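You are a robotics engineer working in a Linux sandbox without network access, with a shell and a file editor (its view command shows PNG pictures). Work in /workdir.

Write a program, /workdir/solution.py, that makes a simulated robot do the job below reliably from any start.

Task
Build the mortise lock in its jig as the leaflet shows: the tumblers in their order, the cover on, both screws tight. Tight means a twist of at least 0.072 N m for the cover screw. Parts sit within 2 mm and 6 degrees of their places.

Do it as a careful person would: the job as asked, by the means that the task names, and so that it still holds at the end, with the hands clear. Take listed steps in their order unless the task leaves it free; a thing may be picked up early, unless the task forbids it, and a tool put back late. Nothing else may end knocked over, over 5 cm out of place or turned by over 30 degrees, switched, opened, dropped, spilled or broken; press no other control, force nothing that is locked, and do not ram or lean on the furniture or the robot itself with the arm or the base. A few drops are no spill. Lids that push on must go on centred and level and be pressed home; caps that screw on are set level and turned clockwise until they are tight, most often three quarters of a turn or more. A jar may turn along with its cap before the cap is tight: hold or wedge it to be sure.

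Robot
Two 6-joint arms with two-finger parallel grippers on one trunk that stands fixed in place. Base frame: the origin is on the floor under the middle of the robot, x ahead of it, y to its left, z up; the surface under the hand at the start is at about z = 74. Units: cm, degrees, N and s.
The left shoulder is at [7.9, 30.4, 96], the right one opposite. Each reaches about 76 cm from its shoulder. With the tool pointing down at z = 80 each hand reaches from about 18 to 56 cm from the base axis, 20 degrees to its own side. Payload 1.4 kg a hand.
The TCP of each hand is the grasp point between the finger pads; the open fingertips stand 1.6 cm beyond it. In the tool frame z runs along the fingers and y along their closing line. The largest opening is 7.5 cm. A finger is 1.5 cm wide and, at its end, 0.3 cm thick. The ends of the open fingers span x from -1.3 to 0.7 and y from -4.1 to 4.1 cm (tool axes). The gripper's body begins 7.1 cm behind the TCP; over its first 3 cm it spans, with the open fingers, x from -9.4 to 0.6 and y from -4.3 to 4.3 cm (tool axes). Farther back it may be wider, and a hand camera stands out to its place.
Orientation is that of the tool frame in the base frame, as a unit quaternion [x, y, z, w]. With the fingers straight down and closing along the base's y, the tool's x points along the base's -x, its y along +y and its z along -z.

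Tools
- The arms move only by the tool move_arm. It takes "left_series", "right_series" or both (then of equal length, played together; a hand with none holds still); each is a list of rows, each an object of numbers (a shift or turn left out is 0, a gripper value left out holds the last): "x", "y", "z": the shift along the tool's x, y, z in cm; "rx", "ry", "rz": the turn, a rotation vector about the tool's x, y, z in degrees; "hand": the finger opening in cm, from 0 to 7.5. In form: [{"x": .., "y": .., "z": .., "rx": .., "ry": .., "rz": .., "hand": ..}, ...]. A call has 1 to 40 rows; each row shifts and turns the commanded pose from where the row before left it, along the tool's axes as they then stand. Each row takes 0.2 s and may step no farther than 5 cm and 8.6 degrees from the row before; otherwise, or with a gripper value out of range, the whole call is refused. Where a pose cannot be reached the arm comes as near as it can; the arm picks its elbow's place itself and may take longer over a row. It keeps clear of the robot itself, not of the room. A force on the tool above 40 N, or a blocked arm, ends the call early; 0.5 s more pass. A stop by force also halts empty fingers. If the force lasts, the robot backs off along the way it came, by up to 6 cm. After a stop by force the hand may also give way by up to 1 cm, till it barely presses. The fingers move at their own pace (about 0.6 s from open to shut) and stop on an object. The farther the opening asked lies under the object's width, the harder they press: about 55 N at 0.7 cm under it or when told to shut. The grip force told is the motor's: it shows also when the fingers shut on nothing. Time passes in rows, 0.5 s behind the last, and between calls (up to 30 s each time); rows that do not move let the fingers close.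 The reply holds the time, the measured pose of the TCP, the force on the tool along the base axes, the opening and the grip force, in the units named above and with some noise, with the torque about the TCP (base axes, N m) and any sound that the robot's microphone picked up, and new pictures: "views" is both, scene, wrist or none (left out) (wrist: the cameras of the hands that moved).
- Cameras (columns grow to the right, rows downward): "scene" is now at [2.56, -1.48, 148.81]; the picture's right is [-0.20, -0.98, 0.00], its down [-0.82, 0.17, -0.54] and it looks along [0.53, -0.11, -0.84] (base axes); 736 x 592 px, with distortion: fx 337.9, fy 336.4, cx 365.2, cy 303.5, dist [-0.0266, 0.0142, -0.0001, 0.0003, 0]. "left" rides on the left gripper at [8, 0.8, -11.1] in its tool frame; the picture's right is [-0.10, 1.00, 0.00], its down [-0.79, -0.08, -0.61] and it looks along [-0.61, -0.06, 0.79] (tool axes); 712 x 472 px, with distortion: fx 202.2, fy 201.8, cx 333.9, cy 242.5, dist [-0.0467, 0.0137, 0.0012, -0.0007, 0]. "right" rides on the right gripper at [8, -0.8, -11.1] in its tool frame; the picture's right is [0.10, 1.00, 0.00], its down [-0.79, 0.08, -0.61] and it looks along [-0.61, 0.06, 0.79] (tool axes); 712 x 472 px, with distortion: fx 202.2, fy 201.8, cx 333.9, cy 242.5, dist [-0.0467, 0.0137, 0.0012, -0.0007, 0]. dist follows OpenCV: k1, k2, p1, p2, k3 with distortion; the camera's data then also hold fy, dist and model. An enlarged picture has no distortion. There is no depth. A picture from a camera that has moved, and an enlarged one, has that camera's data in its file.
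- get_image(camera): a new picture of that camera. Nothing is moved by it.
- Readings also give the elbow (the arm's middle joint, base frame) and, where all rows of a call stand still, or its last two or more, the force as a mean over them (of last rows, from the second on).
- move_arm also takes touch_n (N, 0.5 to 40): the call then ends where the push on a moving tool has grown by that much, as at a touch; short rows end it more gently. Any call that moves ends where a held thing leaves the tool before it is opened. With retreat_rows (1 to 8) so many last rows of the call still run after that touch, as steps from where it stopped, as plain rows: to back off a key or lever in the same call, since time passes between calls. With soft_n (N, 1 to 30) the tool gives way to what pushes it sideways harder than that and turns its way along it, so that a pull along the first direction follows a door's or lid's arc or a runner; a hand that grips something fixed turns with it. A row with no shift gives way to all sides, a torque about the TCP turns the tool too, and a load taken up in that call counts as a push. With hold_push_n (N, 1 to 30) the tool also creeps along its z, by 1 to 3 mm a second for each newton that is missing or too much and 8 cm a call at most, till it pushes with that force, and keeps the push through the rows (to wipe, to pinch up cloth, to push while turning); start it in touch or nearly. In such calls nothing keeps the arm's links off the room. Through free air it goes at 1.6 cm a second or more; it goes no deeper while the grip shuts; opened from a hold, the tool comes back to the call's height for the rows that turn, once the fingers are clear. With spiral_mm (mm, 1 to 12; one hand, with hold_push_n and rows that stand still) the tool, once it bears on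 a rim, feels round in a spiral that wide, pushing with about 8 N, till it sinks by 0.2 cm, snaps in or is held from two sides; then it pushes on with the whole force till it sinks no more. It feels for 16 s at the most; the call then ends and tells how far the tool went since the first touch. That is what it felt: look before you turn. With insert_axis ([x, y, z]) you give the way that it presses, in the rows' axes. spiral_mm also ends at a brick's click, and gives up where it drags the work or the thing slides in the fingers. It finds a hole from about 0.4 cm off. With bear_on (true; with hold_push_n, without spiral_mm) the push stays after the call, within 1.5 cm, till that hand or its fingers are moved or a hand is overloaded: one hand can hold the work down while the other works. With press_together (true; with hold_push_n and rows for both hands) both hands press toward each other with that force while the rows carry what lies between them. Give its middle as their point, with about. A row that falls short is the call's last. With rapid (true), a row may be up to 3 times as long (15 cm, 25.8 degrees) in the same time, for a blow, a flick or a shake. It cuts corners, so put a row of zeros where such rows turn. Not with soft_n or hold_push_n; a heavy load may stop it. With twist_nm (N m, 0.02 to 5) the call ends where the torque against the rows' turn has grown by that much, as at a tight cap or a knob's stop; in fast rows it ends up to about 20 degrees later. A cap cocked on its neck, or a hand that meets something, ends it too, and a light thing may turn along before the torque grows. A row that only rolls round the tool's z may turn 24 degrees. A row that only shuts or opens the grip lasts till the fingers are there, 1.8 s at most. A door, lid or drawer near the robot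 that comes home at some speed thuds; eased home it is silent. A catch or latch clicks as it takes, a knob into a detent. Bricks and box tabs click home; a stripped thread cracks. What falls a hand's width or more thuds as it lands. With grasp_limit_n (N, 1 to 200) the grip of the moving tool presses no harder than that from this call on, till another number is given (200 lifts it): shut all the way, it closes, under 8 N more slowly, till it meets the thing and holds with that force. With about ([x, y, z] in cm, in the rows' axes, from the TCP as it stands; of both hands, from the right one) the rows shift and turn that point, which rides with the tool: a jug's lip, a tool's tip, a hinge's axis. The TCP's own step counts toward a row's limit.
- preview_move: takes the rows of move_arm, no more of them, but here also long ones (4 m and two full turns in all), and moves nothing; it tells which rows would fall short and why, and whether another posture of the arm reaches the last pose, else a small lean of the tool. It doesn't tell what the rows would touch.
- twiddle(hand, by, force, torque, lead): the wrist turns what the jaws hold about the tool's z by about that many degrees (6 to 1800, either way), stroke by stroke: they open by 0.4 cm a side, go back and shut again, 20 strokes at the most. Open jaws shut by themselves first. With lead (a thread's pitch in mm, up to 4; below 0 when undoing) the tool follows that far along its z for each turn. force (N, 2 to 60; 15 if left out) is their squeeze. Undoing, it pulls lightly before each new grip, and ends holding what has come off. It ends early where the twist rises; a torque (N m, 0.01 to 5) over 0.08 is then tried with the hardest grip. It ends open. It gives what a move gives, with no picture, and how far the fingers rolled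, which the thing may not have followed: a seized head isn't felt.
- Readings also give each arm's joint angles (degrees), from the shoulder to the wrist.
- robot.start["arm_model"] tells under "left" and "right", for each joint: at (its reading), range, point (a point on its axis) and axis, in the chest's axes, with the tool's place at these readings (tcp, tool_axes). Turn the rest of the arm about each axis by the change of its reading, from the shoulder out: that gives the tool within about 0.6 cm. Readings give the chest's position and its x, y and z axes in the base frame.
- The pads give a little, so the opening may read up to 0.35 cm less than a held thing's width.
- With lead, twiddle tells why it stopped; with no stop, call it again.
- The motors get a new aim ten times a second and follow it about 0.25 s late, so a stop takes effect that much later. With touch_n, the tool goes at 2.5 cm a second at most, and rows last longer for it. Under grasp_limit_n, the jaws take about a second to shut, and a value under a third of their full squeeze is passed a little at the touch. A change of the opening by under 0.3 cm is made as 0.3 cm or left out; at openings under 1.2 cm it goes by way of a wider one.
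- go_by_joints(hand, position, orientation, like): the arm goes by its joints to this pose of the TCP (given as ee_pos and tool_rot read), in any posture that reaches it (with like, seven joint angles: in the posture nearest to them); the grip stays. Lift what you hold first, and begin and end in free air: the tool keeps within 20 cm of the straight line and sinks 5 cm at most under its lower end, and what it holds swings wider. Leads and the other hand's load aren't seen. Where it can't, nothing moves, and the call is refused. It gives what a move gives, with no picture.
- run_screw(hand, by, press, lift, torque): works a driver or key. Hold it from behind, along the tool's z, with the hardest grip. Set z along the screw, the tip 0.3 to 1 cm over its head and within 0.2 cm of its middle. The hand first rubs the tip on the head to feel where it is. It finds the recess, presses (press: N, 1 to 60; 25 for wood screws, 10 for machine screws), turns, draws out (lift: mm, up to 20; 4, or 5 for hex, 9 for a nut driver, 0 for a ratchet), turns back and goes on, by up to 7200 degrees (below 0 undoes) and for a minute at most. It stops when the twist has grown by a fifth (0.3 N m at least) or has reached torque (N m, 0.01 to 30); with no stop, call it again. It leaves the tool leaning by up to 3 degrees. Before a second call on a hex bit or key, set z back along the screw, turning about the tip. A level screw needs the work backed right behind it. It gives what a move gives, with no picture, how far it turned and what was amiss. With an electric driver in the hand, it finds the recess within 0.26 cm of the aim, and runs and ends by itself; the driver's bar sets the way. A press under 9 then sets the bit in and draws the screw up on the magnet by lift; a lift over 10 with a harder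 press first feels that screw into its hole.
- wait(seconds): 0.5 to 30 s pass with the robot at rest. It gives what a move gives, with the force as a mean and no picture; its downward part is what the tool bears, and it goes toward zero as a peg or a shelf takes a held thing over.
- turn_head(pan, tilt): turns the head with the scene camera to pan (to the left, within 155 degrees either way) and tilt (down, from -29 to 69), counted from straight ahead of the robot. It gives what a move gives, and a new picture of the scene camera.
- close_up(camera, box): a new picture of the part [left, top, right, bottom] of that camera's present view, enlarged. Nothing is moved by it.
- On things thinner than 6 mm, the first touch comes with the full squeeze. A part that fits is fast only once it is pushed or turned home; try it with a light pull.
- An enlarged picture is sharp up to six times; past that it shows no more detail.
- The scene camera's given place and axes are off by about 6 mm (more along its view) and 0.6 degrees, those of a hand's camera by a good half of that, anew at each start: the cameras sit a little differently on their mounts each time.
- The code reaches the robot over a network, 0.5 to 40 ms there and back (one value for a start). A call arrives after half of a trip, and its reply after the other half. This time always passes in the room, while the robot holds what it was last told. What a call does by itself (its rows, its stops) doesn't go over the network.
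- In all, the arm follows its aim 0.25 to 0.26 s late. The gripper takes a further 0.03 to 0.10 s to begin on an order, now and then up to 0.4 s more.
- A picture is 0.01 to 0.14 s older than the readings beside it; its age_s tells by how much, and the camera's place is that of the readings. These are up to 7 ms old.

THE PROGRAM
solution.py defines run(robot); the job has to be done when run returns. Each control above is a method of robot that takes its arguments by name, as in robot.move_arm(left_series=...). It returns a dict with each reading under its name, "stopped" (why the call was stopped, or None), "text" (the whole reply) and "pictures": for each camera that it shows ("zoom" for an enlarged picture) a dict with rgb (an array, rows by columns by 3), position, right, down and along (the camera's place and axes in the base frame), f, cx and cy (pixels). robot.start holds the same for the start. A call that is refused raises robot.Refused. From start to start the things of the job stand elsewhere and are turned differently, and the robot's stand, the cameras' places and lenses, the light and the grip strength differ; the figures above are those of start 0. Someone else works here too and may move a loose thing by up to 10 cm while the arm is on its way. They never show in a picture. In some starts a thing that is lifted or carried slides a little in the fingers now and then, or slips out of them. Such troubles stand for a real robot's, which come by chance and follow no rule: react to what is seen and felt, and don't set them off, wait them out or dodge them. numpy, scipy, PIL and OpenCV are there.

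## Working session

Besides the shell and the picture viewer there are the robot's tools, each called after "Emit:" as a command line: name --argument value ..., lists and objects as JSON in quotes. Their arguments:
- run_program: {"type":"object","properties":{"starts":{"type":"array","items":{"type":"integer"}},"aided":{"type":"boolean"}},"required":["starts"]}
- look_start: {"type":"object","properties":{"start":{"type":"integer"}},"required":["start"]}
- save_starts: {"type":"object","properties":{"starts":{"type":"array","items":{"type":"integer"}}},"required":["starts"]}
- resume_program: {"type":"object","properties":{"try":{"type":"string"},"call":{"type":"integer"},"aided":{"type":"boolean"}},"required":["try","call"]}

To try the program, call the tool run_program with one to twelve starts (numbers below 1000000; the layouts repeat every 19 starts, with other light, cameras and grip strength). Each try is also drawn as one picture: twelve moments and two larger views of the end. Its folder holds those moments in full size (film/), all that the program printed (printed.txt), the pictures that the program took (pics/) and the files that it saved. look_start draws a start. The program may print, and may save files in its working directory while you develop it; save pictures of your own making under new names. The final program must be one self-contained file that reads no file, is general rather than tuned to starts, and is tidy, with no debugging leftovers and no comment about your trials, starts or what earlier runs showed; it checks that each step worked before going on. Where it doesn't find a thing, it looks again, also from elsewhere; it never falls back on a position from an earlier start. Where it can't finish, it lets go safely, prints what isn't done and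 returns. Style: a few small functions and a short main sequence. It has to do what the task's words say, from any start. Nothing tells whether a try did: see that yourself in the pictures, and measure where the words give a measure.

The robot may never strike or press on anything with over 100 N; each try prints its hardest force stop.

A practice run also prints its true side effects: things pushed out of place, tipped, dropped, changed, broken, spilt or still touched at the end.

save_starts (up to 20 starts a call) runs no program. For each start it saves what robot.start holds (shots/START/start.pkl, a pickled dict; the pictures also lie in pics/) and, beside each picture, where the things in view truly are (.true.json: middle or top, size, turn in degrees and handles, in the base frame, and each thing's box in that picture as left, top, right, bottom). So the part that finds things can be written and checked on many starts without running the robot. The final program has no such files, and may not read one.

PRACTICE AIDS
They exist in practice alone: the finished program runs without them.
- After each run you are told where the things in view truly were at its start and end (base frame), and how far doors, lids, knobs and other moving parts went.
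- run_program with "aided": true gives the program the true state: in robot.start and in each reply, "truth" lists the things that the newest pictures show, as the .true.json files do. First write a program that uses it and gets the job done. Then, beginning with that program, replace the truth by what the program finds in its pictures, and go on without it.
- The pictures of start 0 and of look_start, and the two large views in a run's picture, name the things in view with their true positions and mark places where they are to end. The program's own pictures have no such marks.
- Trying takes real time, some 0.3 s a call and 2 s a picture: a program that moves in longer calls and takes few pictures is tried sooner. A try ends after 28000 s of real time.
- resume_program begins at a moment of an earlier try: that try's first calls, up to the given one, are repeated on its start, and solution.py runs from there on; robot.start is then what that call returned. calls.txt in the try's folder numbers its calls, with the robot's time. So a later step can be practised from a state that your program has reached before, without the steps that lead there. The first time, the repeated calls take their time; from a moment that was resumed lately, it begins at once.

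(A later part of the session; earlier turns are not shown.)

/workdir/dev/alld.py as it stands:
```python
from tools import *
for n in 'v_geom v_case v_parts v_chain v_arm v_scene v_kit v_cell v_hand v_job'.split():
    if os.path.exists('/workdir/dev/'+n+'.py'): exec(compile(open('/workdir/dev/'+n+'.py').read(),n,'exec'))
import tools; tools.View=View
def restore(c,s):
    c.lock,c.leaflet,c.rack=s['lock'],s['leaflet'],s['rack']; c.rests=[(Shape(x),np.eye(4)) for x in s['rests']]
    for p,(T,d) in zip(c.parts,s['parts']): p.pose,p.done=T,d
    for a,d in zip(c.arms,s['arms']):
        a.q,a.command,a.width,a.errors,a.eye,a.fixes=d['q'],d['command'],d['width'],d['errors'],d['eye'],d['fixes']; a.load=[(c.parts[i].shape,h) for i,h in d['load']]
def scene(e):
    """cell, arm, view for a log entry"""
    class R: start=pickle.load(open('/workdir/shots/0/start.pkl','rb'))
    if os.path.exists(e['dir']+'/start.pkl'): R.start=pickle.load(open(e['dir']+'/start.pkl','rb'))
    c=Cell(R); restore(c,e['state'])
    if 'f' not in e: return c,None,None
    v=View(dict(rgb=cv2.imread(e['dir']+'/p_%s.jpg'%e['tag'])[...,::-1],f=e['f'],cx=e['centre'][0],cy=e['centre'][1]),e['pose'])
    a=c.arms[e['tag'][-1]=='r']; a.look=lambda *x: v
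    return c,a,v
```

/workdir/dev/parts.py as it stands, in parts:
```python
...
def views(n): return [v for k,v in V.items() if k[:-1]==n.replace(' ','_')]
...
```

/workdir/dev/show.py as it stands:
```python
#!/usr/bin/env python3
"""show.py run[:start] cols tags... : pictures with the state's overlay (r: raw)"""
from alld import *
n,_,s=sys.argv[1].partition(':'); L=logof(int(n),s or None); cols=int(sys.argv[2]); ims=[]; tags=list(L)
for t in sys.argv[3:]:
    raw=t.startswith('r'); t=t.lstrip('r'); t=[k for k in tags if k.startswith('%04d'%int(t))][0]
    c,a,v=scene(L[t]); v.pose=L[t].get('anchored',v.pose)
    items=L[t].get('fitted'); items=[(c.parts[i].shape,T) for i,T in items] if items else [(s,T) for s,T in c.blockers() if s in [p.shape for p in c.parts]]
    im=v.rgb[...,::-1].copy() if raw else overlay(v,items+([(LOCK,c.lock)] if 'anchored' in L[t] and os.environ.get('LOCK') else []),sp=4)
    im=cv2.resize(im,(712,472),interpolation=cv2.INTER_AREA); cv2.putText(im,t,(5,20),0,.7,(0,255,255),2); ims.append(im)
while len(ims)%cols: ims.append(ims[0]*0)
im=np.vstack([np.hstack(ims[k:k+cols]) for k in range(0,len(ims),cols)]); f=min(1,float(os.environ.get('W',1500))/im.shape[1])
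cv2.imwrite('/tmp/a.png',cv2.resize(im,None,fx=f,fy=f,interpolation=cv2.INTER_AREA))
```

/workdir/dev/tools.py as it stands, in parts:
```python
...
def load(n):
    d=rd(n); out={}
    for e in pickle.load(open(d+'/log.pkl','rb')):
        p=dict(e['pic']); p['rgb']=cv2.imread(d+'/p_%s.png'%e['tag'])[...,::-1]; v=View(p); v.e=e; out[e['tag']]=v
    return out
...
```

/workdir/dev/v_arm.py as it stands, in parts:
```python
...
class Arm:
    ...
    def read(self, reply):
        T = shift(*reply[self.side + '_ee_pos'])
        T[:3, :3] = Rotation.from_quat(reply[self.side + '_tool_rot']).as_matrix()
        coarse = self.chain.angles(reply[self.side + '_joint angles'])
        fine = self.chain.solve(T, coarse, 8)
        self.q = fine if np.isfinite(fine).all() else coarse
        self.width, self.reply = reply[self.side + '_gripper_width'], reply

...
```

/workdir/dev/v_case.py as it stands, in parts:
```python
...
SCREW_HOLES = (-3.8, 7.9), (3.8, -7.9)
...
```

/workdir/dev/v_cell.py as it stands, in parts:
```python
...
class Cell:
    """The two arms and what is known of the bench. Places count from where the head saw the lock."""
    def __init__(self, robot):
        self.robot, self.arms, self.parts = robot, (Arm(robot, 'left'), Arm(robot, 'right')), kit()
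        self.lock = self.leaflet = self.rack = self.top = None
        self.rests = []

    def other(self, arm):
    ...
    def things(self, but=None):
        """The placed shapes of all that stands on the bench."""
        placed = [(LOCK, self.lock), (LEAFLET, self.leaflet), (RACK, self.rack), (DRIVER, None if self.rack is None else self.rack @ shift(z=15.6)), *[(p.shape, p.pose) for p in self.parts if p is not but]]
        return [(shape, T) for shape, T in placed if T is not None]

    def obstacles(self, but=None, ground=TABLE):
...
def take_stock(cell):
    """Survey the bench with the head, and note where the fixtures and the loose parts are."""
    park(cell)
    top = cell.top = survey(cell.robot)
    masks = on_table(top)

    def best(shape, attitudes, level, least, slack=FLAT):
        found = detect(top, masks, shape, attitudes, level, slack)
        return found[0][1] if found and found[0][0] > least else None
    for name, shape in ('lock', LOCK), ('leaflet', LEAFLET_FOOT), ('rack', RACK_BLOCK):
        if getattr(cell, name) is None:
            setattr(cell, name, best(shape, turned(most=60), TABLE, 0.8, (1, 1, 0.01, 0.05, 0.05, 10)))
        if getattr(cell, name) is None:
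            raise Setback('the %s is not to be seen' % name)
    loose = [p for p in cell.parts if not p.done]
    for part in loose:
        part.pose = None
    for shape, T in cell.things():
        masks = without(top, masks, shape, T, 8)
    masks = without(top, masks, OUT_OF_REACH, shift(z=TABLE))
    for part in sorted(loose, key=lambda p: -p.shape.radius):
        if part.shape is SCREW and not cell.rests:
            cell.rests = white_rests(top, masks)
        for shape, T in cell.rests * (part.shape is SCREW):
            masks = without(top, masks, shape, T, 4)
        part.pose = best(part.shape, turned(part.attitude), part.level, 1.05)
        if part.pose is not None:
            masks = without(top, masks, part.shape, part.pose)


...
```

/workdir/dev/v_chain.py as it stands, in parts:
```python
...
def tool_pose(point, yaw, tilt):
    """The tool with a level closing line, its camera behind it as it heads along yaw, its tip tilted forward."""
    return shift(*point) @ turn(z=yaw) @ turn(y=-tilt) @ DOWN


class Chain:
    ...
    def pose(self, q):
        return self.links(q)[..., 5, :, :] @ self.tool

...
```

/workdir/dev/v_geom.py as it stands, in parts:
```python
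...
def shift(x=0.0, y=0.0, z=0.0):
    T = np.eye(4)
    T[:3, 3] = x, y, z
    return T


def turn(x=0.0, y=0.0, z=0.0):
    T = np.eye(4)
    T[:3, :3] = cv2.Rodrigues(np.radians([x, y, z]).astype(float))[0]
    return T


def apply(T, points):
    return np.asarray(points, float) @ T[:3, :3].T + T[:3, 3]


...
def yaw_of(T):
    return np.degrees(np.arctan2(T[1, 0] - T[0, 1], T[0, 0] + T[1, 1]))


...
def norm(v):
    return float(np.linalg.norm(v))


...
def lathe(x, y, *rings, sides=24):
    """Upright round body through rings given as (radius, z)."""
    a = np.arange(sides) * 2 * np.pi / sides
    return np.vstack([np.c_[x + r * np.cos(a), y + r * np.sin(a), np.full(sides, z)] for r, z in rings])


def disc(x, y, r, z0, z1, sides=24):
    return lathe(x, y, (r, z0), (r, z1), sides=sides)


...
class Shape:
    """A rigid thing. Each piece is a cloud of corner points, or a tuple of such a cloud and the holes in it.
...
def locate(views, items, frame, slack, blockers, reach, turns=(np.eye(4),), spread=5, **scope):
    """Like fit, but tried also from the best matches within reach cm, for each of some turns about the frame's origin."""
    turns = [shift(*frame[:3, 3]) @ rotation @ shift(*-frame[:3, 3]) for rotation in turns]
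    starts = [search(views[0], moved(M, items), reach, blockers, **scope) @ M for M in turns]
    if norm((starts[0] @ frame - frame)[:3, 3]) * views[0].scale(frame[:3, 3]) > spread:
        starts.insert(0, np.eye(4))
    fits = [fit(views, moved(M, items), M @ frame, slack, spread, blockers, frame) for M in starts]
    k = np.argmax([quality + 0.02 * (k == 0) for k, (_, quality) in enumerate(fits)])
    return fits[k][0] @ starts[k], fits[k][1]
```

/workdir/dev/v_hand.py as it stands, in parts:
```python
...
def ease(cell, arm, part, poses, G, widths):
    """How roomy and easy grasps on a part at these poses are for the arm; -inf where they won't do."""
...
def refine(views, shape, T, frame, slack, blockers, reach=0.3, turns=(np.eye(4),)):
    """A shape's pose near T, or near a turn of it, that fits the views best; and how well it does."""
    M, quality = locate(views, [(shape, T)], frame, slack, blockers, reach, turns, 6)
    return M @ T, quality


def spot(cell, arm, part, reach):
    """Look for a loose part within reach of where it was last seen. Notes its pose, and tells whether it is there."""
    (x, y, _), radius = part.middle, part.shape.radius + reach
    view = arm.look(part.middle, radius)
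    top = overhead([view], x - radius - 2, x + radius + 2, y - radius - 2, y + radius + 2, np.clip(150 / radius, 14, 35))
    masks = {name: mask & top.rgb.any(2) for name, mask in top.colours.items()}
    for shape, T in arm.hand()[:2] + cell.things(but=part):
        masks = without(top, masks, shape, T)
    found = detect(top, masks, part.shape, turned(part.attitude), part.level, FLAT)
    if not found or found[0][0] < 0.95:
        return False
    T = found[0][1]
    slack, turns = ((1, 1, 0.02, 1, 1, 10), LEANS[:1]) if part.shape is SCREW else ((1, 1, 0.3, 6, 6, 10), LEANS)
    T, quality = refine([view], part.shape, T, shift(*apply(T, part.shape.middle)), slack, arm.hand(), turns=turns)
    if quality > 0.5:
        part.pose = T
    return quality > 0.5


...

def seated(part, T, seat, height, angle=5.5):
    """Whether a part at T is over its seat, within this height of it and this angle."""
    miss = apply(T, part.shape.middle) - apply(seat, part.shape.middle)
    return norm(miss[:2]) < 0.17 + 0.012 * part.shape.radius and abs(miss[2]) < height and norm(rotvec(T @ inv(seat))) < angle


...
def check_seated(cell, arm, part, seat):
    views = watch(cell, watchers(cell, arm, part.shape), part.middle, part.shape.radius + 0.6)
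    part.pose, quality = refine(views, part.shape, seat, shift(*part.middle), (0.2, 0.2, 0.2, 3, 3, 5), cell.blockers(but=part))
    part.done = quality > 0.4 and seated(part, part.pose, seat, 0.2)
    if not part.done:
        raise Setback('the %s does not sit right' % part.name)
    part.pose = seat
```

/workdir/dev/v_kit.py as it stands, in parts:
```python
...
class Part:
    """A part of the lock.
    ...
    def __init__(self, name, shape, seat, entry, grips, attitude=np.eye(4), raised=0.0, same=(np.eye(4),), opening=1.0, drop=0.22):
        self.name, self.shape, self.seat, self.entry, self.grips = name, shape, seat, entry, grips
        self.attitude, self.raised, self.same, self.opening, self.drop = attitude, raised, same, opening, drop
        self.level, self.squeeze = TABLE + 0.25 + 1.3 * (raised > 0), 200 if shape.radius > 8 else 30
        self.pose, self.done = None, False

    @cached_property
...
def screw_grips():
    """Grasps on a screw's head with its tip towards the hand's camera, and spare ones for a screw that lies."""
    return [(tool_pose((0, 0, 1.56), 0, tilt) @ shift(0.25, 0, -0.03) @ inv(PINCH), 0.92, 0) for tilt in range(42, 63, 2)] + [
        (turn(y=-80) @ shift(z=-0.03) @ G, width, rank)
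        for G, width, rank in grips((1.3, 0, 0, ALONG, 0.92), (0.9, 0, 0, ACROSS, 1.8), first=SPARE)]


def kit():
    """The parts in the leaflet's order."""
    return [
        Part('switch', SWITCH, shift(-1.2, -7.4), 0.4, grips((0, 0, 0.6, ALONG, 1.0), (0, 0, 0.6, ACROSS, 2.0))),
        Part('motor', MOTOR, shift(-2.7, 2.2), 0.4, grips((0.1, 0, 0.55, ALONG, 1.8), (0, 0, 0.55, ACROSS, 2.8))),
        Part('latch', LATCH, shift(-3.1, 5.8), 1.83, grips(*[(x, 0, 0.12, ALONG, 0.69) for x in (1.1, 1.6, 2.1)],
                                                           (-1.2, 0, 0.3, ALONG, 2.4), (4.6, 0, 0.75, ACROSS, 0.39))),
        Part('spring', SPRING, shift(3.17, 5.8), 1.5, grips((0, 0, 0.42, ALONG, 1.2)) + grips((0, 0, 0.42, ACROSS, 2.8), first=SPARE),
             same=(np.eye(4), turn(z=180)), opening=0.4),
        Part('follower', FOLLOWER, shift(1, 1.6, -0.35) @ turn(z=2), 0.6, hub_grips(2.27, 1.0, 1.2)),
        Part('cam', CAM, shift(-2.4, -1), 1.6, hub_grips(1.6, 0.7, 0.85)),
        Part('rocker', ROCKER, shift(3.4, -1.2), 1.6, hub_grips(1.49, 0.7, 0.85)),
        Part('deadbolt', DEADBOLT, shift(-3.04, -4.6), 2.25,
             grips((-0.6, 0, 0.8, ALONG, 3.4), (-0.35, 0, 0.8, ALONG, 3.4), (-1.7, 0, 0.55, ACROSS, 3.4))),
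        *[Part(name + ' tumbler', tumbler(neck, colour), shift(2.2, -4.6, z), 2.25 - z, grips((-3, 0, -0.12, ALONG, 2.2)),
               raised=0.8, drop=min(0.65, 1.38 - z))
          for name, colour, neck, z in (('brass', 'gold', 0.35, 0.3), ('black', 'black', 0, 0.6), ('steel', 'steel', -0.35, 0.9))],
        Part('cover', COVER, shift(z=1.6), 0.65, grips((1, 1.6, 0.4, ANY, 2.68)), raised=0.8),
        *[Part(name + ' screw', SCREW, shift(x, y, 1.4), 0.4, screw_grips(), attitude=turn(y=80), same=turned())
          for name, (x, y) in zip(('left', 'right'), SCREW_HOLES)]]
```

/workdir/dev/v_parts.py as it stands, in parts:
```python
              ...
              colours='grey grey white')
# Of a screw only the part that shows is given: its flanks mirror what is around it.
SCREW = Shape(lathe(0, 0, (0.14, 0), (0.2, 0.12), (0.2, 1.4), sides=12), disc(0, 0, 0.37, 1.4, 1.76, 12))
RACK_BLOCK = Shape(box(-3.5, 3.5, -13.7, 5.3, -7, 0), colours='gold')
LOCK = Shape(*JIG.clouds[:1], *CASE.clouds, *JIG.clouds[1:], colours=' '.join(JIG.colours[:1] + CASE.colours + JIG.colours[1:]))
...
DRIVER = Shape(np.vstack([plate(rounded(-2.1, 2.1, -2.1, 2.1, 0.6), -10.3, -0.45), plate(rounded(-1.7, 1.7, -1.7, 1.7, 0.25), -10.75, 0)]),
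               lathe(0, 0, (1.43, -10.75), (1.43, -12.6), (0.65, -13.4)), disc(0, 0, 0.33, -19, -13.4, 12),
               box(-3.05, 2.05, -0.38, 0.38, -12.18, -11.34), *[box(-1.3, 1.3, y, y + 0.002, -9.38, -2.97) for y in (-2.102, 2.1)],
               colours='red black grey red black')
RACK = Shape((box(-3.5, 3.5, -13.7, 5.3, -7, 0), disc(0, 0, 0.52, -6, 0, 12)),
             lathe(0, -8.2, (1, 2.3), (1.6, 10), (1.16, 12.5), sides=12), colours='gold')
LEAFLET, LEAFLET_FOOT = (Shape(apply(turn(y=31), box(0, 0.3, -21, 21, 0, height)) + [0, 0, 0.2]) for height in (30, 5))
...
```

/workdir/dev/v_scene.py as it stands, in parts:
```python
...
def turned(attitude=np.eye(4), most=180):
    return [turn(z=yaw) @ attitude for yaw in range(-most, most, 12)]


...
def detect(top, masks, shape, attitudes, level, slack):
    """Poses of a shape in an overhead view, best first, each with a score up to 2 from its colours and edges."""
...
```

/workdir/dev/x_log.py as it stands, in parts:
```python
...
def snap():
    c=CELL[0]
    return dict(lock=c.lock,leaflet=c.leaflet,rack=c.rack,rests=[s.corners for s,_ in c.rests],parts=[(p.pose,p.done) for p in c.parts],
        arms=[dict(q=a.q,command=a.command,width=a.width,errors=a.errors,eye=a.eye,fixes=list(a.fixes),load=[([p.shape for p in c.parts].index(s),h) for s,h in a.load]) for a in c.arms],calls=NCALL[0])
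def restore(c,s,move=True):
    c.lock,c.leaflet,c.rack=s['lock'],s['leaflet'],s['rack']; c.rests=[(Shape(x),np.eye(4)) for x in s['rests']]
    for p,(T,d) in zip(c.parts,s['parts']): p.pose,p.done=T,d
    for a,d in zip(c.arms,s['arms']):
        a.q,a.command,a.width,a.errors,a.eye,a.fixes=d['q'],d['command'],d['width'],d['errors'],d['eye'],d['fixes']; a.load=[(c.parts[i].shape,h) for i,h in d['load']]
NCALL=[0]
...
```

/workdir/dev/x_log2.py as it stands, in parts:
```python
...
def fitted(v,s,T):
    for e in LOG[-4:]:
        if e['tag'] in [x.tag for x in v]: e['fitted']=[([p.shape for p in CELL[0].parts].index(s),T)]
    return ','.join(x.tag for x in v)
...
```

Emit:
resume_program --try "033_start19" --call 486

```text
start 19: the program ran to its end; ended at 1040 s after 163 calls; force stops 0; side effects: mortise screw0 is still touched; picture: runs/038_start19/film.png
truly, at the start (base frame, cm): latch bolt middle [51.6, 31.4, 74.8], turned -113.0 degrees; bolt spring middle [43.0, 10.1, 75.1], turned -90.0 degrees; spindle follower middle [32.8, 8.9, 75.6], turned 60.0 degrees; return rocker middle [50.9, 7.3, 74.7], turned 31.0 degrees; throw cam middle [38.7, 6.2, 75.2], turned -104.0 degrees; clutch motor middle [33.7, -2.1, 74.7], turned 178.0 degrees; deadbolt middle [51.2, -63.9, 74.8], turned -40.0 degrees; brass tumbler middle [33.0, -39.8, 75.4], turned -92.0 degrees; black tumbler middle [32.8, -45.3, 75.4], turned -92.0 degrees; steel tumbler middle [33.2, -34.3, 75.4], turned -92.0 degrees; bolt switch middle [29.7, -57.1, 74.7], turned -27.0 degrees; mortise cover middle [29.0, -20.2, 76.1], turned 73.0 degrees; cover screw middle [26.8, -37.0, 74.6], turned -178.0 degrees; cover screw middle [45.1, -39.6, 74.8], turned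 -82.0 degrees; cover plate rest middle [31.9, -13.0, 74.7], turned -92.0 degrees; bolt parts board middle [37.2, -41.4, 74.8], turned -92.0 degrees
truly, at the end (base frame, cm): latch bolt middle [43.1, -9.2, 75.8], turned -90.0 degrees; deadbolt middle [44.0, -19.6, 75.8], turned -90.0 degrees; steel tumbler middle [45.9, -19.7, 76.1], turned -89.0 degrees; mortise cover middle [45.5, -15.1, 77.4], turned -90.0 degrees; cover screw middle [49.4, -22.3, 78.8], turned -107.0 degrees; cover screw middle [41.7, -7.1, 76.8], turned -91.0 degrees; mortise case middle [45.3, -15.0, 76.0], turned -90.0 degrees; mortise lock leaflet middle [68.3, -6.7, 87.3], turned -94.0 degrees; cover plate rest middle [31.9, -13.0, 74.7], turned -92.0 degrees; electric cross screwdriver shaft middle [58.6, -41.4, 79.5], turned to 0.0 degrees (shut 0.0, open 360.0); way bar (green end pushed in: it drives in; red: o middle [58.1, -41.5, 84.8], slid to 0.5 (shut -0.5, open 0.5); bolt parts board middle [37.2, -41.5, 74.8], turned -92.0 degrees; electric cross screwdriver middle [58.5, -41.5, 89.9], turned -88.0 degrees; tool block middle [58.8, -45.7, 77.5], turned -87.0 degrees; cross screwdriver middle [59.0, -49.8, 84.1], turned -87.0 degrees; latch parts board middle [38.5, 12.5, 74.5], turned -90.0 degrees
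truly, parts that move: way bar (green end pushed in: it drives in; red: o slides from -5 (shut) to 5 (open) mm: 5 at the start, 5 to 5 on the way, 5 at the end; electric cross screwdriver shaft turns from 0 (shut) to 360 (open) degrees: 0 at the start, 0 to 0 on the way, 0 at the end
```

```bash
cd /workdir/dev; ./lg 038 xxx | grep -v " lock 0" | head -150
```

```text
497 [array([46.04, -39.9 , 74.57]), array([27.29, -37.07, 74.57])]
497 ===== left screw
497 choose_grasp left screw None
497 choose_grasp left screw right w .92 pick h39 t12 place h-160 t12
499 refine 0499r q .66 [.01 -.01 -. .02 .06 1.97]
499 spot left screw True [46.12 -39.5 74.53] yaw 45 tilt 80
499 choose_grasp left screw None
499 choose_grasp left screw right w .92 pick h45 t12 place h-160 t12
501 ground 74.51915074869545 74.65598099075866
505 settle 15,1,11 3,2,-3
506 at grasp [-.21 -.05 -.02]
507 grip 0 .77 41.9
509 refine 0509r q .67 [-.13 .04 .15 -5.45 7.41 -4.18]
515 grip 2.27 2.26 .1
516 choose_grasp left screw right w .92 pick h-160 t-28 place h24 t52
518 refine 0518r q .74 [-.01 -.03 -. -.02 .4 3.06]
518 spot left screw True [32.99 -59.82 74.53] yaw -173 tilt 80
518 choose_grasp left screw right w .92 pick h-173 t-28 place h24 t52
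520 ground 74.50730919217509 74.64693741342789
522 settle 
523 at grasp [-.05 -.08 .04]
524 grip 0 .79 29.8
526 refine 0526r q .68 [.2 -.05 .11 -.19 3.61 -3.52]
529 post_observer h89 t-16 [11. 4. 24.] own [-13. -7. 3.]
531 refine 0530r,0531l q .75 [. -.02 .01 1.07 -1.81 .21]
534 settle 5,-27,-14 -3,-8,19 9,2,-1
536 refine 0535r,0536l q .76 [.03 .02 -.04 .1 -1.95 -.06]
537 settle 4,4,4
540 refine 0539r,0540l q .78 [.14 .03 .32 -2.9 3.74 .22]
540 seated True [.03 .01 -.16 -2.78 4.05 .44]
542 grip 1.39 1.39 .0
545 refine 0544r,0545l q .55 [.09 .02 -.09 .19 1.41 .87]
545 seated True [.09 .02 -.09 .19 1.41 .87]
545 ===== right screw
545 choose_grasp right screw None
545 choose_grasp right screw right w .92 pick h-10 t-12 place h-140 t-12
548 refine 0548r q .68 [.01 .01 -. .03 .22 -.9 ]
548 spot right screw True [27.64 -37.25 74.35] yaw 179 tilt 78
548 choose_grasp right screw None
548 choose_grasp right screw right w .92 pick h-1 t-8 place h-140 t-6
550 ground 73.93726310944336 74.49213417288871
554 settle 15,-18,11 -8,5,-2
555 at grasp [-.04 .07 .12]
556 grip 0 .77 42.9
558 refine 0558r q .61 [-.04 .03 .2 -.28 -10.52 .15]
563 grip 2.27 2.28 .1
564 choose_grasp right screw right w .92 pick h40 t-28 place h60 t52
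566 refine 0566r q .66 [-.03 -.06 -. -.15 .27 4.47]
566 spot right screw True [27.1 -60.22 74.44] yaw 36 tilt 81
566 choose_grasp right screw right w .92 pick h36 t-29 place h60 t52
568 ground 74.48658832680071 74.54220737573577
574 settle 11,-3,11 21,-8,6 -10,-4,6 -3,3,-17
575 at grasp [-.07 .06 .03]
576 grip 0 .77 42.3
578 refine 0578r q .72 [-.06 -.05 .34 -1.48 2.87 1.28]
580 post_observer h-50 t45 [-3. 24. 20.] own [-7. -13. 1.]
582 refine 0581r,0582l q .76 [. -. -.01 3.21 -1.89 .13]
583 settle -2,13,2
585 refine 0584r,0585l q .76 [.03 .05 -. -1.5 1.7 -.15]
590 settle -2,-12,-7 -1,22,-0 -3,-11,6 5,-9,7 -6,6,-9
593 refine 0592r,0593l q .79 [-.04 -.07 -. -.01 -.4 .25]
593 seated False [.03 . .46 1.42 -.82 .96]
596 settle 11,-4,-3 -1,-2,-1
598 refine 0597r,0598l q .78 [.03 .04 . -.03 .01 .21]
599 settle 1,-4,-9
602 refine 0601r,0602l q .80 [-.01 -. -. 1.28 .13 -.26]
602 seated False [.35 .03 .45 1.94 -1.01 .12]
605 settle 5,-24,-11 -16,3,-13
607 refine 0606r,0607l q .72 [.03 .03 . -.56 -.83 .47]
610 settle 12,-8,-8 -2,17,5 1,-7,6
613 refine 0612r,0613l q .77 [-.03 -.04 . -.24 .19 -.11]
613 seated False [.34 -.02 .46 .65 -.87 .41]
615 settle -5,-4,-12
617 refine 0616r,0617l q .72 [-.02 -.04 . -.11 -.22 .07]
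620 settle -12,-9,-19 10,-5,4 5,1,0
623 refine 0622r,0623l q .80 [.01 .01 .01 .01 .26 . ]
623 seated False [.31 .12 .47 1.08 -.8 .57]
625 settle -1,-8,-11
627 refine 0626r,0627l q .74 [.04 .06 -. -.98 .15 .22]
632 settle -16,-9,-19 -15,-3,-9 -12,1,5 26,-1,13 1,6,-7
635 refine 0634r,0635l q .79 [-.06 -.1 -. .91 -.06 -.1 ]
635 seated False [.27 -.01 .45 1.93 -1.14 .32]
637 settle 7,-6,-10
639 refine 0638r,0639l q .76 [-.01 -.03 . -1.42 .73 .16]
645 settle 6,-8,-5 -25,-3,-10 24,-1,17 2,10,-2 -13,3,-16 7,-3,13
648 refine 0647r,0648l q .81 [-.01 -.01 .01 1.33 -.48 .01]
648 seated False [.26 .01 .45 2.29 -1.3 .64]
649 put_in:1351 < fetch_and_fit:1372 < run:1481 Setback('the right screw does not go in')
649 ===== end
```

```bash
cd /workdir/dev; LOCK=1 ./show.py 38 3 536 540 545 585 593 602 r544 r584 r601
```

```text
(no output)
```

View /tmp/a.png

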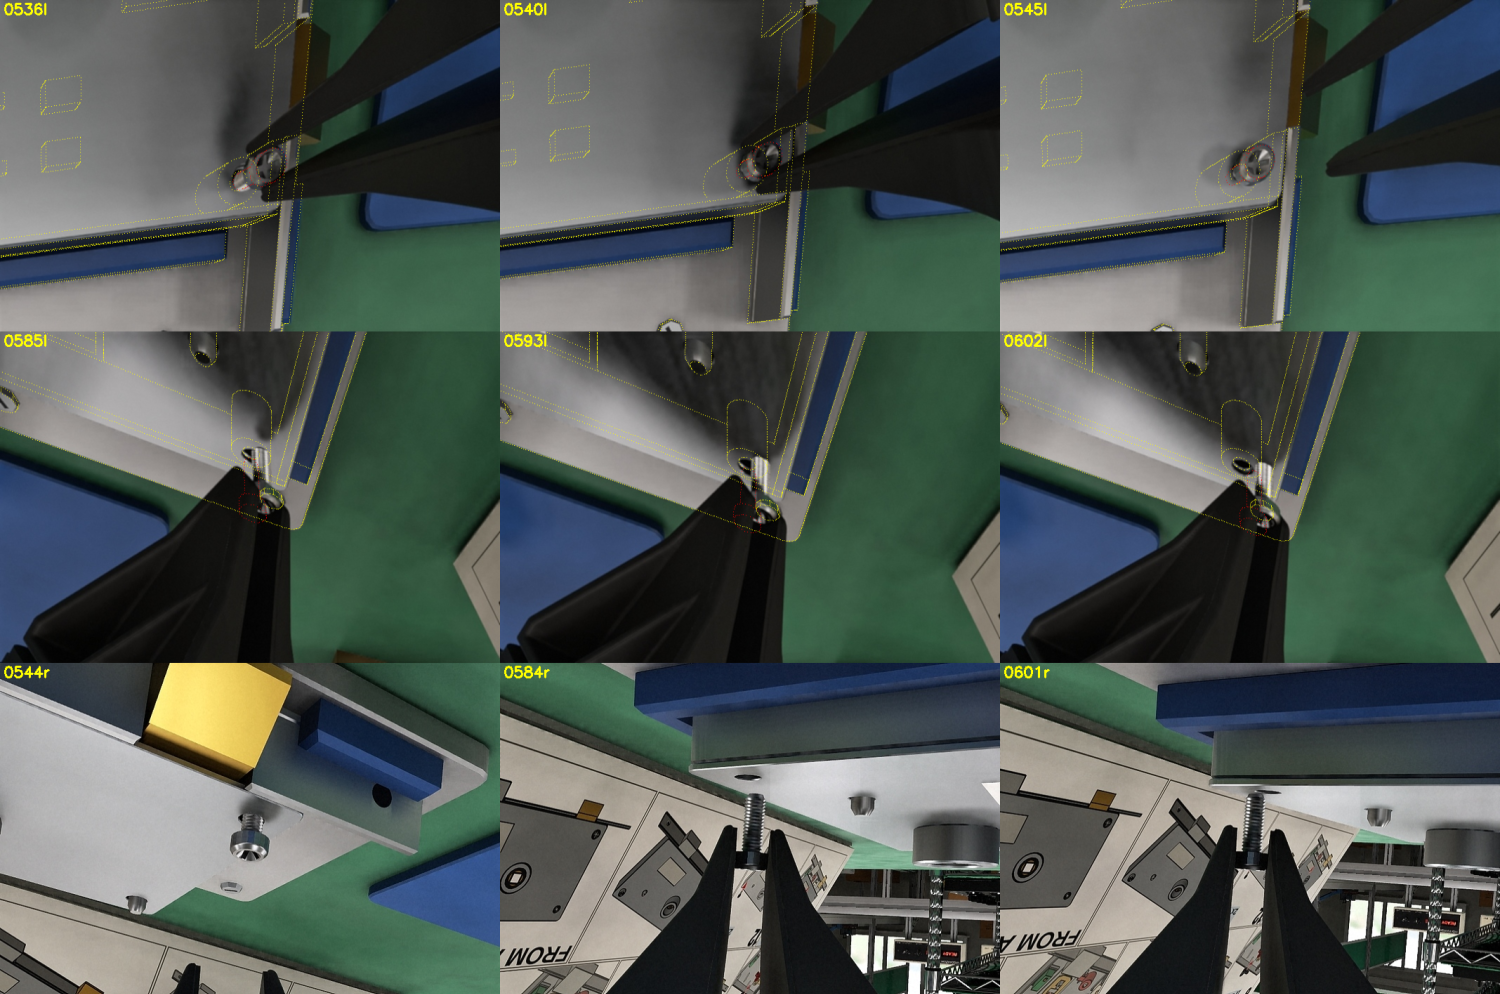

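```bash
cd /workdir/dev; ./lg 038 xxx | grep " lock 0" | head -24; LOCK=1 ./show.py 38 2 581 582 584 585
```

```text
530 lock 0530r q .75 [. -.11 -.26 -.41 -.06 .1 ]
531 lock 0531l q .75 [-.26 .37 .55 .37 -.62 .18]
535 lock 0535r q .74 [.06 .05 .11 -.42 .16 .57]
536 lock 0536l q .77 [.15 -. -.16 .48 -.54 .2 ]
539 lock 0539r q .73 [.1 -.08 . -.08 -.29 .09]
540 lock 0540l q .77 [.25 .07 -.06 .07 .43 -.19]
544 lock 0544r q .70 [-.1 -.05 -.04 -.45 .16 .35]
545 lock 0545l q .76 [-.1 .04 .08 .01 .36 -.19]
581 lock 0581r q .84 [-.18 -.15 .2 .57 -.02 -.09]
582 lock 0582l q .79 [-.42 .17 -.01 -.78 -.53 .06]
584 lock 0584r q .75 [-.03 .14 .03 .4 .17 -.04]
585 lock 0585l q .75 [.16 -.25 .17 -.61 -.65 -.02]
592 lock 0592r q .76 [.04 -.07 .09 .46 -.06 .04]
593 lock 0593l q .75 [.2 -.28 .11 -.61 -.74 -.06]
597 lock 0597r q .74 [-.05 .06 -.12 .3 .26 .14]
598 lock 0598l q .77 [.21 -.17 .09 -.75 -.74 -.1 ]
601 lock 0601r q .77 [.14 -.16 .12 .52 .03 .22]
602 lock 0602l q .76 [.2 -.31 .1 -.6 -.82 -.13]
606 lock 0606r q .75 [-.15 .17 -.08 .14 -.12 -.64]
607 lock 0607l q .77 [.22 -.13 .08 -.86 -.74 -.2 ]
612 lock 0612r q .75 [.13 -.1 .1 .46 -.01 -.01]
613 lock 0613l q .76 [.18 -.42 .04 -.75 -.91 -.17]
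616 lock 0616r q .74 [-.12 .09 -.09 .37 .12 .07]
617 lock 0617l q .76 [.21 -.08 .17 -.85 -.81 -.25]
```

View /tmp/a.png

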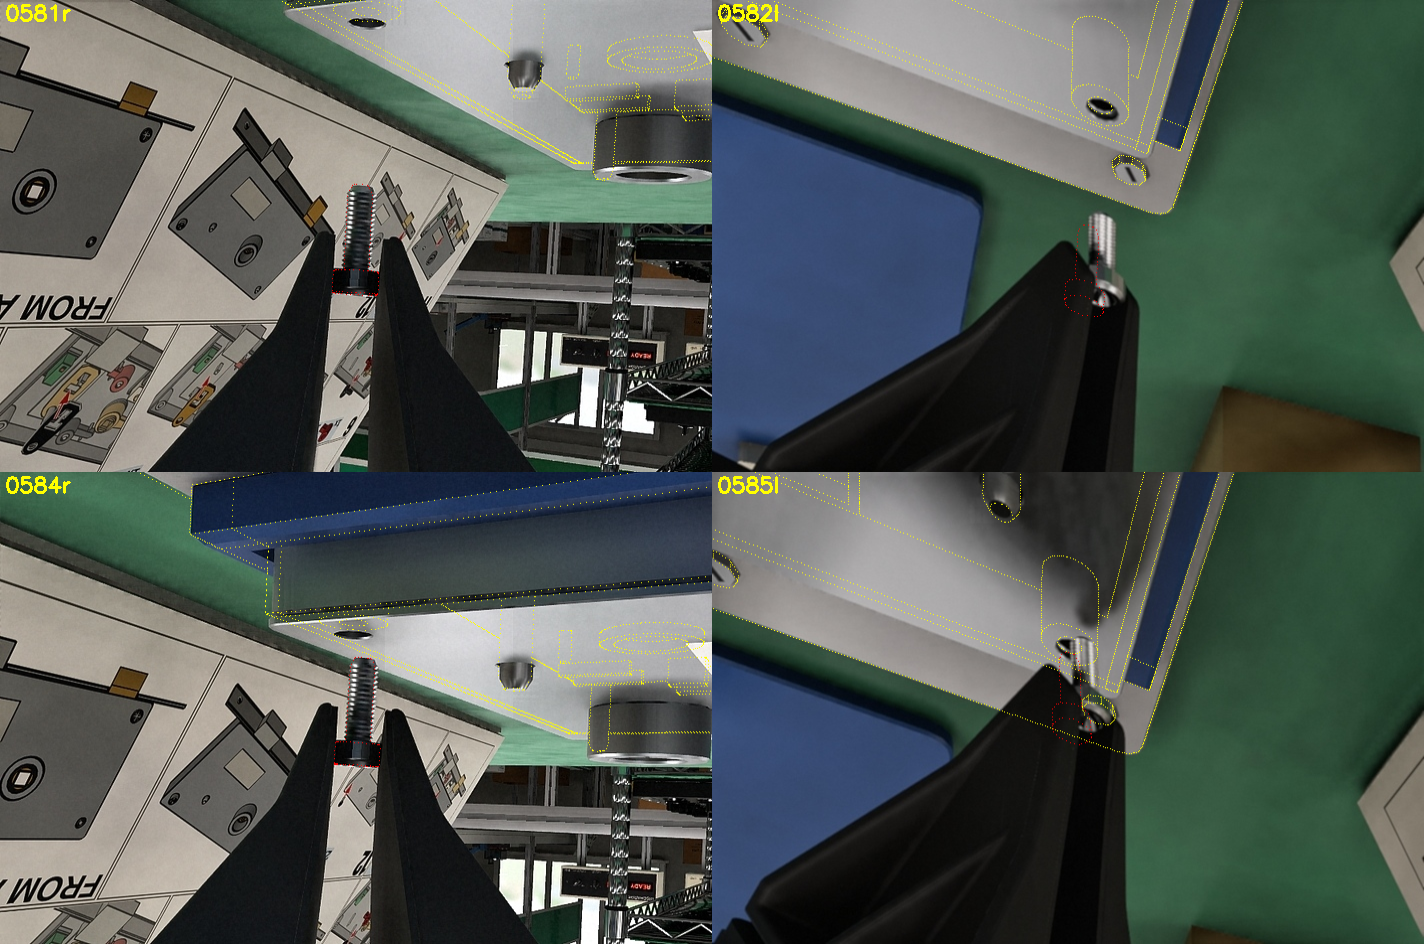

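```bash
cd /workdir/dev; python3 - <<'E'
import re
def sub(f,a,b,n=1):
    s=open(f).read(); assert s.count(a)>=1,(f,a); open(f,'w').write(s.replace(a,b) if n==0 else s.replace(a,b,n))
sub('v_parts.py',"""# Of a screw only the part that shows is given: its flanks mirror what is around it.
SCREW = Shape(lathe(0, 0, (0.14, 0), (0.2, 0.12), (0.2, 1.4), sides=12), disc(0, 0, 0.37, 1.4, 1.76, 12))
""","""# A screw that lies on the bench looks thinner than it is, for its flanks mirror the ground.
SCREW, SCREW_GLINT = (Shape(lathe(0, 0, (shank - 0.06, 0), (shank, 0.1), (shank, 1.4), sides=12), disc(0, 0, head, 1.4, 1.76, 12))
                      for shank, head in ((0.235, 0.44), (0.2, 0.37)))
""")
sub('v_kit.py',"        self.pose, self.done = None, False\n","        self.looks, self.pose, self.done = SCREW_GLINT if shape is SCREW else shape, None, False\n")
sub('v_kit.py',"SCREW, shift(x, y, 1.4), 0.4, screw_grips(), attitude=turn(y=80), same=turned())","SCREW, shift(x, y, 1.05), 0.75, screw_grips(), attitude=turn(y=80), same=turned(), drop=0.45)")
sub('v_cell.py',"part.pose = best(part.shape, turned","part.pose = best(part.looks, turned")
sub('v_hand.py',"found = detect(top, masks, part.shape, turned","found = detect(top, masks, part.looks, turned")
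sub('v_hand.py',"T, quality = refine([view], part.shape, T, shift(*apply(T, part.shape.middle)), slack","T, quality = refine([view], part.looks, T, shift(*apply(T, part.shape.middle)), slack")
sub('v_hand.py',"seated(part, part.pose, seat, 0.2)","seated(part, part.pose, seat, *((0.45, 12) if part.shape is SCREW else (0.2, 5.5)))")
sub('v_hand.py',"def seated(part, T, seat, height, angle=5.5):","def seated(part, T, seat, height, angle):")
sub('v_geom.py',"""        starts.insert(0, np.eye(4))
""","""        starts.insert(0, np.eye(4))
    if len(views) > 1:
        sight = (frame - views[0].pose)[:3, 3]
        starts += [shift(*sight * depth / norm(sight)) @ starts[-1] for depth in (-reach, reach)]
""")
sub('x_log2.py',"e['fitted']=[([p.shape for p in CELL[0].parts].index(s),T)]","e['fitted']=[([p.shape for p in CELL[0].parts].index(SCREW if s is SCREW_GLINT else s),T)]")
E
cat > /workdir/dev/ed.py <<'E'
def sub(f,a,b,n=1):
    f='/workdir/dev/'+f
    s=open(f).read(); assert s.count(a)>=1,(f,a); open(f,'w').write(s.replace(a,b) if n==0 else s.replace(a,b,n))
E
./m x_log x_log2 x30
```

```text
(no output)
```

Emit:
resume_program --try "033_start19" --call 486

```text
start 19: the program ran to its end; ended at 960 s after 113 calls; force stops 0; side effects: none; picture: runs/039_start19/film.png
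truly, at the start (base frame, cm): latch bolt middle [51.6, 31.4, 74.8], turned -113.0 degrees; bolt spring middle [43.0, 10.1, 75.1], turned -90.0 degrees; spindle follower middle [32.8, 8.9, 75.6], turned 60.0 degrees; return rocker middle [50.9, 7.3, 74.7], turned 31.0 degrees; throw cam middle [38.7, 6.2, 75.2], turned -104.0 degrees; clutch motor middle [33.7, -2.1, 74.7], turned 178.0 degrees; deadbolt middle [51.2, -63.9, 74.8], turned -40.0 degrees; brass tumbler middle [33.0, -39.8, 75.4], turned -92.0 degrees; black tumbler middle [32.8, -45.3, 75.4], turned -92.0 degrees; steel tumbler middle [33.2, -34.3, 75.4], turned -92.0 degrees; bolt switch middle [29.7, -57.1, 74.7], turned -27.0 degrees; mortise cover middle [29.0, -20.2, 76.1], turned 73.0 degrees; cover screw middle [26.8, -37.0, 74.6], turned -178.0 degrees; cover screw middle [45.1, -39.6, 74.8], turned -82.0 degrees; cover plate rest middle [31.9, -13.0, 74.7], turned -92.0 degrees; bolt parts board middle [37.2, -41.4, 74.8], turned -92.0 degrees
truly, at the end (base frame, cm): latch bolt middle [43.1, -9.2, 75.8], turned -90.0 degrees; deadbolt middle [44.0, -19.6, 75.8], turned -90.0 degrees; steel tumbler middle [45.9, -19.7, 76.1], turned -89.0 degrees; mortise cover middle [45.5, -15.0, 77.4], turned -90.0 degrees; cover screw middle [49.3, -22.8, 76.8], turned -107.0 degrees; cover screw middle [41.8, -7.1, 76.8], turned -140.0 degrees; mortise case middle [45.4, -15.0, 76.0], turned -90.0 degrees; cover plate rest middle [31.9, -13.0, 74.7], turned -92.0 degrees; way bar (green end pushed in: it drives in; red: o middle [58.1, -41.5, 84.8], slid to 0.5 (shut -0.5, open 0.5); electric cross screwdriver shaft middle [58.6, -41.4, 79.5], turned to 0.0 degrees (shut 0.0, open 360.0); electric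 cross screwdriver middle [58.5, -41.5, 89.9], turned -88.0 degrees; bolt parts board middle [37.2, -41.5, 74.8], turned -92.0 degrees; tool block middle [58.8, -45.7, 77.5], turned -87.0 degrees; mortise lock leaflet middle [68.3, -6.7, 87.3], turned -94.0 degrees; latch parts board middle [38.5, 12.5, 74.5], turned -90.0 degrees; cross screwdriver middle [59.0, -49.8, 84.1], turned -87.0 degrees
truly, parts that move: way bar (green end pushed in: it drives in; red: o slides from -5 (shut) to 5 (open) mm: 5 at the start, 5 to 5 on the way, 5 at the end; electric cross screwdriver shaft turns from 0 (shut) to 360 (open) degrees: 0 at the start, 0 to 0 on the way, 0 at the end
```

```bash
cd /workdir/dev; ./lg 039 xxx | grep -v " lock 0\|choose" | head -120
```

```text
497 [array([46.02, -39.93, 74.57]), array([27.31, -37.09, 74.57])]
497 ===== left screw
499 refine 0499r q .64 [.03 .02 -. -.43 .53 -.84]
499 spot left screw True [46.12 -39.43 74.74] yaw 43 tilt 80
501 ground 74.5402670375097 74.85750809666072
508 settle 8,-15,-13 -10,5,-15 28,-9,27 -17,1,-3 0,0,-22
509 at grasp [-. .03 -.04]
510 grip 0 .77 35.1
512 refine 0512r q .73 [-.15 -.11 -.09 -.07 .72 -1.41]
517 grip 2.27 2.28 .2
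520 refine 0520r q .62 [-. -.01 -. -.27 .34 -1.33]
520 spot left screw True [29.96 -56.64 74.49] yaw -141 tilt 79
522 ground 74.4234777694985 74.62141677642418
527 settle -14,-23,-1 11,-4,-9 -4,-8,14
528 at grasp [-.05 .02 .07]
529 grip 0 .77 42.2
531 refine 0531r q .76 [. -.03 -.06 -1.77 3. -1.41]
534 post_observer h90 t-16 [11. 4. 23.] own [-12. -10. 3.]
536 refine 0535r,0536l q .77 [-.08 -.1 .01 -.36 1.76 -1.45]
538 settle 15,-6,-1 -5,2,6
540 refine 0539r,0540l q .80 [-.01 . . -.14 -.39 -.22]
541 settle -7,-3,-10
544 refine 0543r,0544l q .81 [-.02 .01 .01 -.66 3.06 -.64]
544 seated True [.02 -.01 .12 -.28 2.77 -.31]
546 grip 1.37 1.39 .0
549 refine 0548r,0549l q .79 [-.01 -.02 -.16 1.01 -.02 1.01]
549 seated True [-.01 -.02 -.16 1.01 -.02 1.01]
549 ===== right screw
552 refine 0552r q .70 [-. . -. . .57 -.73]
552 spot right screw True [27.57 -37.25 74.36] yaw 179 tilt 77
554 ground 73.89929311988827 74.51165417340893
559 settle 1,10,-4 8,-7,5 -4,-4,-0
560 at grasp [-.04 .02 .1 ]
561 grip 0 .82 28.3
563 refine 0563r q .78 [ .03 .06 .01 .42 -13.79 1.81]
568 grip 2.32 2.3 .0
571 refine 0571r q .60 [-.01 -.02 -. -.05 .17 -.22]
571 spot right screw True [27.24 -66.17 74.52] yaw 15 tilt 82
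573 ground 74.60487183953423 74.61602214164077
575 settle 
576 at grasp [-.07 .1 .04]
577 grip 0 .77 41.8
579 refine 0579r q .74 [.05 -.04 -.03 .93 -1.14 4.5 ]
581 post_observer h69 t-15 [-9. 9. 23.] own [-7. -13. 2.]
583 refine 0582r,0583l q .76 [-.02 -.03 .01 .09 -.63 -.03]
588 settle 15,-9,-9 -19,14,-24 16,-8,30 -8,-4,-24 4,3,11
590 refine 0589r,0590l q .71 [.08 .22 -.01 -3.32 1.17 .93]
591 settle 4,-1,-5
594 refine 0593r,0594l q .64 [.03 . -.01 2.69 -1.35 -.65]
594 seated True [-.08 -.1 .24 3.55 -1.64 -.05]
596 grip 1.37 1.39 .0
599 refine 0598r,0599l q .78 [.04 .06 -.19 -.04 -1.38 .84]
599 seated True [.04 .06 -.19 -.04 -1.38 .84]
599 ===== end
```

```bash
cd /workdir/dev; python3 - <<'E'
from ed import sub
sub('v_cell.py',"""        self.lock = self.leaflet = self.rack = self.top = None
""","""        self.lock = self.leaflet = self.rack = self.top = None
        self.driver = Part('driver', DRIVER, shift(z=15.6), 3.4, driver_grips(), opening=3.3)
""")
sub('v_cell.py',"""        placed = [(LOCK, self.lock), (LEAFLET, self.leaflet), (RACK, self.rack), (DRIVER, None if self.rack is None else self.rack @ shift(z=15.6)), *[(p.shape, p.pose) for p in self.parts if p is not but]]
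""","""        placed = [(LOCK, self.lock), (LEAFLET, self.leaflet), (RACK, self.rack),
                  *[(p.shape, p.pose) for p in [*self.parts, self.driver] if p is not but]]
""")
sub('v_cell.py',"""    loose = [p for p in cell.parts if not p.done]
""","""    if cell.driver.pose is None:
        cell.driver.pose = cell.rack @ cell.driver.seat
    loose = [p for p in cell.parts if not p.done]
""")
sub('v_kit.py',"""def kit():""","""def driver_grips():
    return [(tool_pose((0, 0, -4.5), heading, tilt), 4.2, 0) for heading, tilt in product(range(0, 360, 90), range(0, 52, 3))]


def kit():""")
sub('x_log.py',"parts=[(p.pose,p.done) for p in c.parts],","parts=[(p.pose,p.done) for p in c.parts+[c.driver]],")
sub('x_log.py',"[p.shape for p in c.parts].index(s)","[p.shape for p in c.parts+[c.driver]].index(s)")
for f in 'x_log.py','alld.py':
    sub(f,"for p,(T,d) in zip(c.parts,s['parts'])","if c.rack is not None: c.driver.pose=c.rack@c.driver.seat\n    for p,(T,d) in zip(c.parts+[c.driver],s['parts'])")
    sub(f,"(c.parts[i].shape,h)","((c.parts+[c.driver])[i].shape,h)")
sub('x_log2.py',"[p.shape for p in CELL[0].parts].index","[p.shape for p in CELL[0].parts+[CELL[0].driver]].index")
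sub('show.py',"(c.parts[i].shape,T) for i,T in items","((c.parts+[c.driver])[i].shape,T) for i,T in items")
sub('show.py',"[p.shape for p in c.parts]]","[p.shape for p in c.parts+[c.driver]]]")
E
cat > t9.py <<'E'
from alld import *
def gdesc(T):
    h=np.degrees(np.arctan2(-T[0,1],T[1,1])); return 'h%.0f t%.0f'%(h,np.degrees(np.arcsin(T[0,2]*np.cos(np.radians(h))+T[1,2]*np.sin(np.radians(h)))))
class R:
    start=pickle.load(open('/workdir/shots/0/start.pkl','rb'))
for f in sorted(glob.glob('/tmp/stock*.pkl')):
    d=pickle.load(open(f,'rb')); c=Cell(R); c.lock,c.leaflet,c.rack=d[:3]; D=c.driver; D.pose=c.rack@D.seat
    G,w,r=D.grasps; arm=c.arms[1]
    here=ease(c,arm,D,D.pose,G,w+D.opening)
    th=[ease(c,arm,D,(c.lock@shift(x,y,2.65+19)@np.array(turned()))[:,None],G,w).max(0) for x,y in SCREW_HOLES]
    tot=here+th[0]+th[1]
    ok=np.flatnonzero(np.isfinite(tot))
    print(f[10:12],c.rack[:2,3].round(),'%.0f'%yaw_of(c.rack),c.lock[:2,3].round(),len(G),[gdesc(D.pose@G[k]) for k in ok[:1]],[gdesc(D.pose@G[k]) for k in ok[-1:]],len(ok),gdesc(D.pose@G[tot.argmax()]), [[gdesc(G[k]) for k in np.flatnonzero(np.isfinite(m))[:1]] for m in [here]+th])
E
python3 t9.py
```

```text
19 [ 59. -41.] 3 [ 46. -15.] 52 ['h3 t36'] ['h3 t51'] 6 h3 t36 [['h-0 t36'], ['h-0 t0'], ['h-0 t0']]
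20 [ 55. -29.] 34 [40. -6.] 52 ['h34 t15'] ['h-56 t51'] 14 h34 t18 [['h-0 t15'], ['h-0 t0'], ['h-0 t0']]
21 [ 69. -31.] 30 [56. -5.] 52 ['h30 t51'] ['h30 t51'] 1 h30 t51 [['h-0 t51'], ['h-0 t36'], ['h-0 t36']]
22 [ 62. -30.] 1 [49. -5.] 52 ['h1 t36'] ['h1 t51'] 6 h1 t36 [['h-0 t36'], ['h-0 t36'], ['h-0 t18']]
23 [ 63. -32.] -10 [50. -6.] 52 ['h-10 t36'] ['h-10 t51'] 6 h-10 t36 [['h-0 t36'], ['h-0 t36'], ['h-0 t18']]
24 [ 65. -36.] 28 [ 50. -10.] 52 ['h28 t45'] ['h28 t51'] 3 h28 t45 [['h-0 t45'], ['h-0 t15'], ['h-0 t18']]
25 [ 64. -18.] 20 [44.  5.] 52 ['h20 t39'] ['h20 t51'] 5 h20 t42 [['h-0 t39'], ['h-0 t36'], ['h-0 t36']]
26 [ 62. -30.] 19 [49. -5.] 52 ['h19 t36'] ['h19 t51'] 6 h19 t36 [['h-0 t36'], ['h-0 t36'], ['h-0 t18']]
27 [ 57. -42.] 37 [ 45. -15.] 52 ['h37 t36'] ['h-53 t51'] 12 h37 t36 [['h-0 t36'], ['h-0 t0'], ['h-0 t0']]
28 [ 70. -28.] -11 [50. -5.] 52 ['h-11 t48'] ['h-11 t51'] 2 h-11 t51 [['h-0 t48'], ['h-0 t36'], ['h-0 t36']]
```

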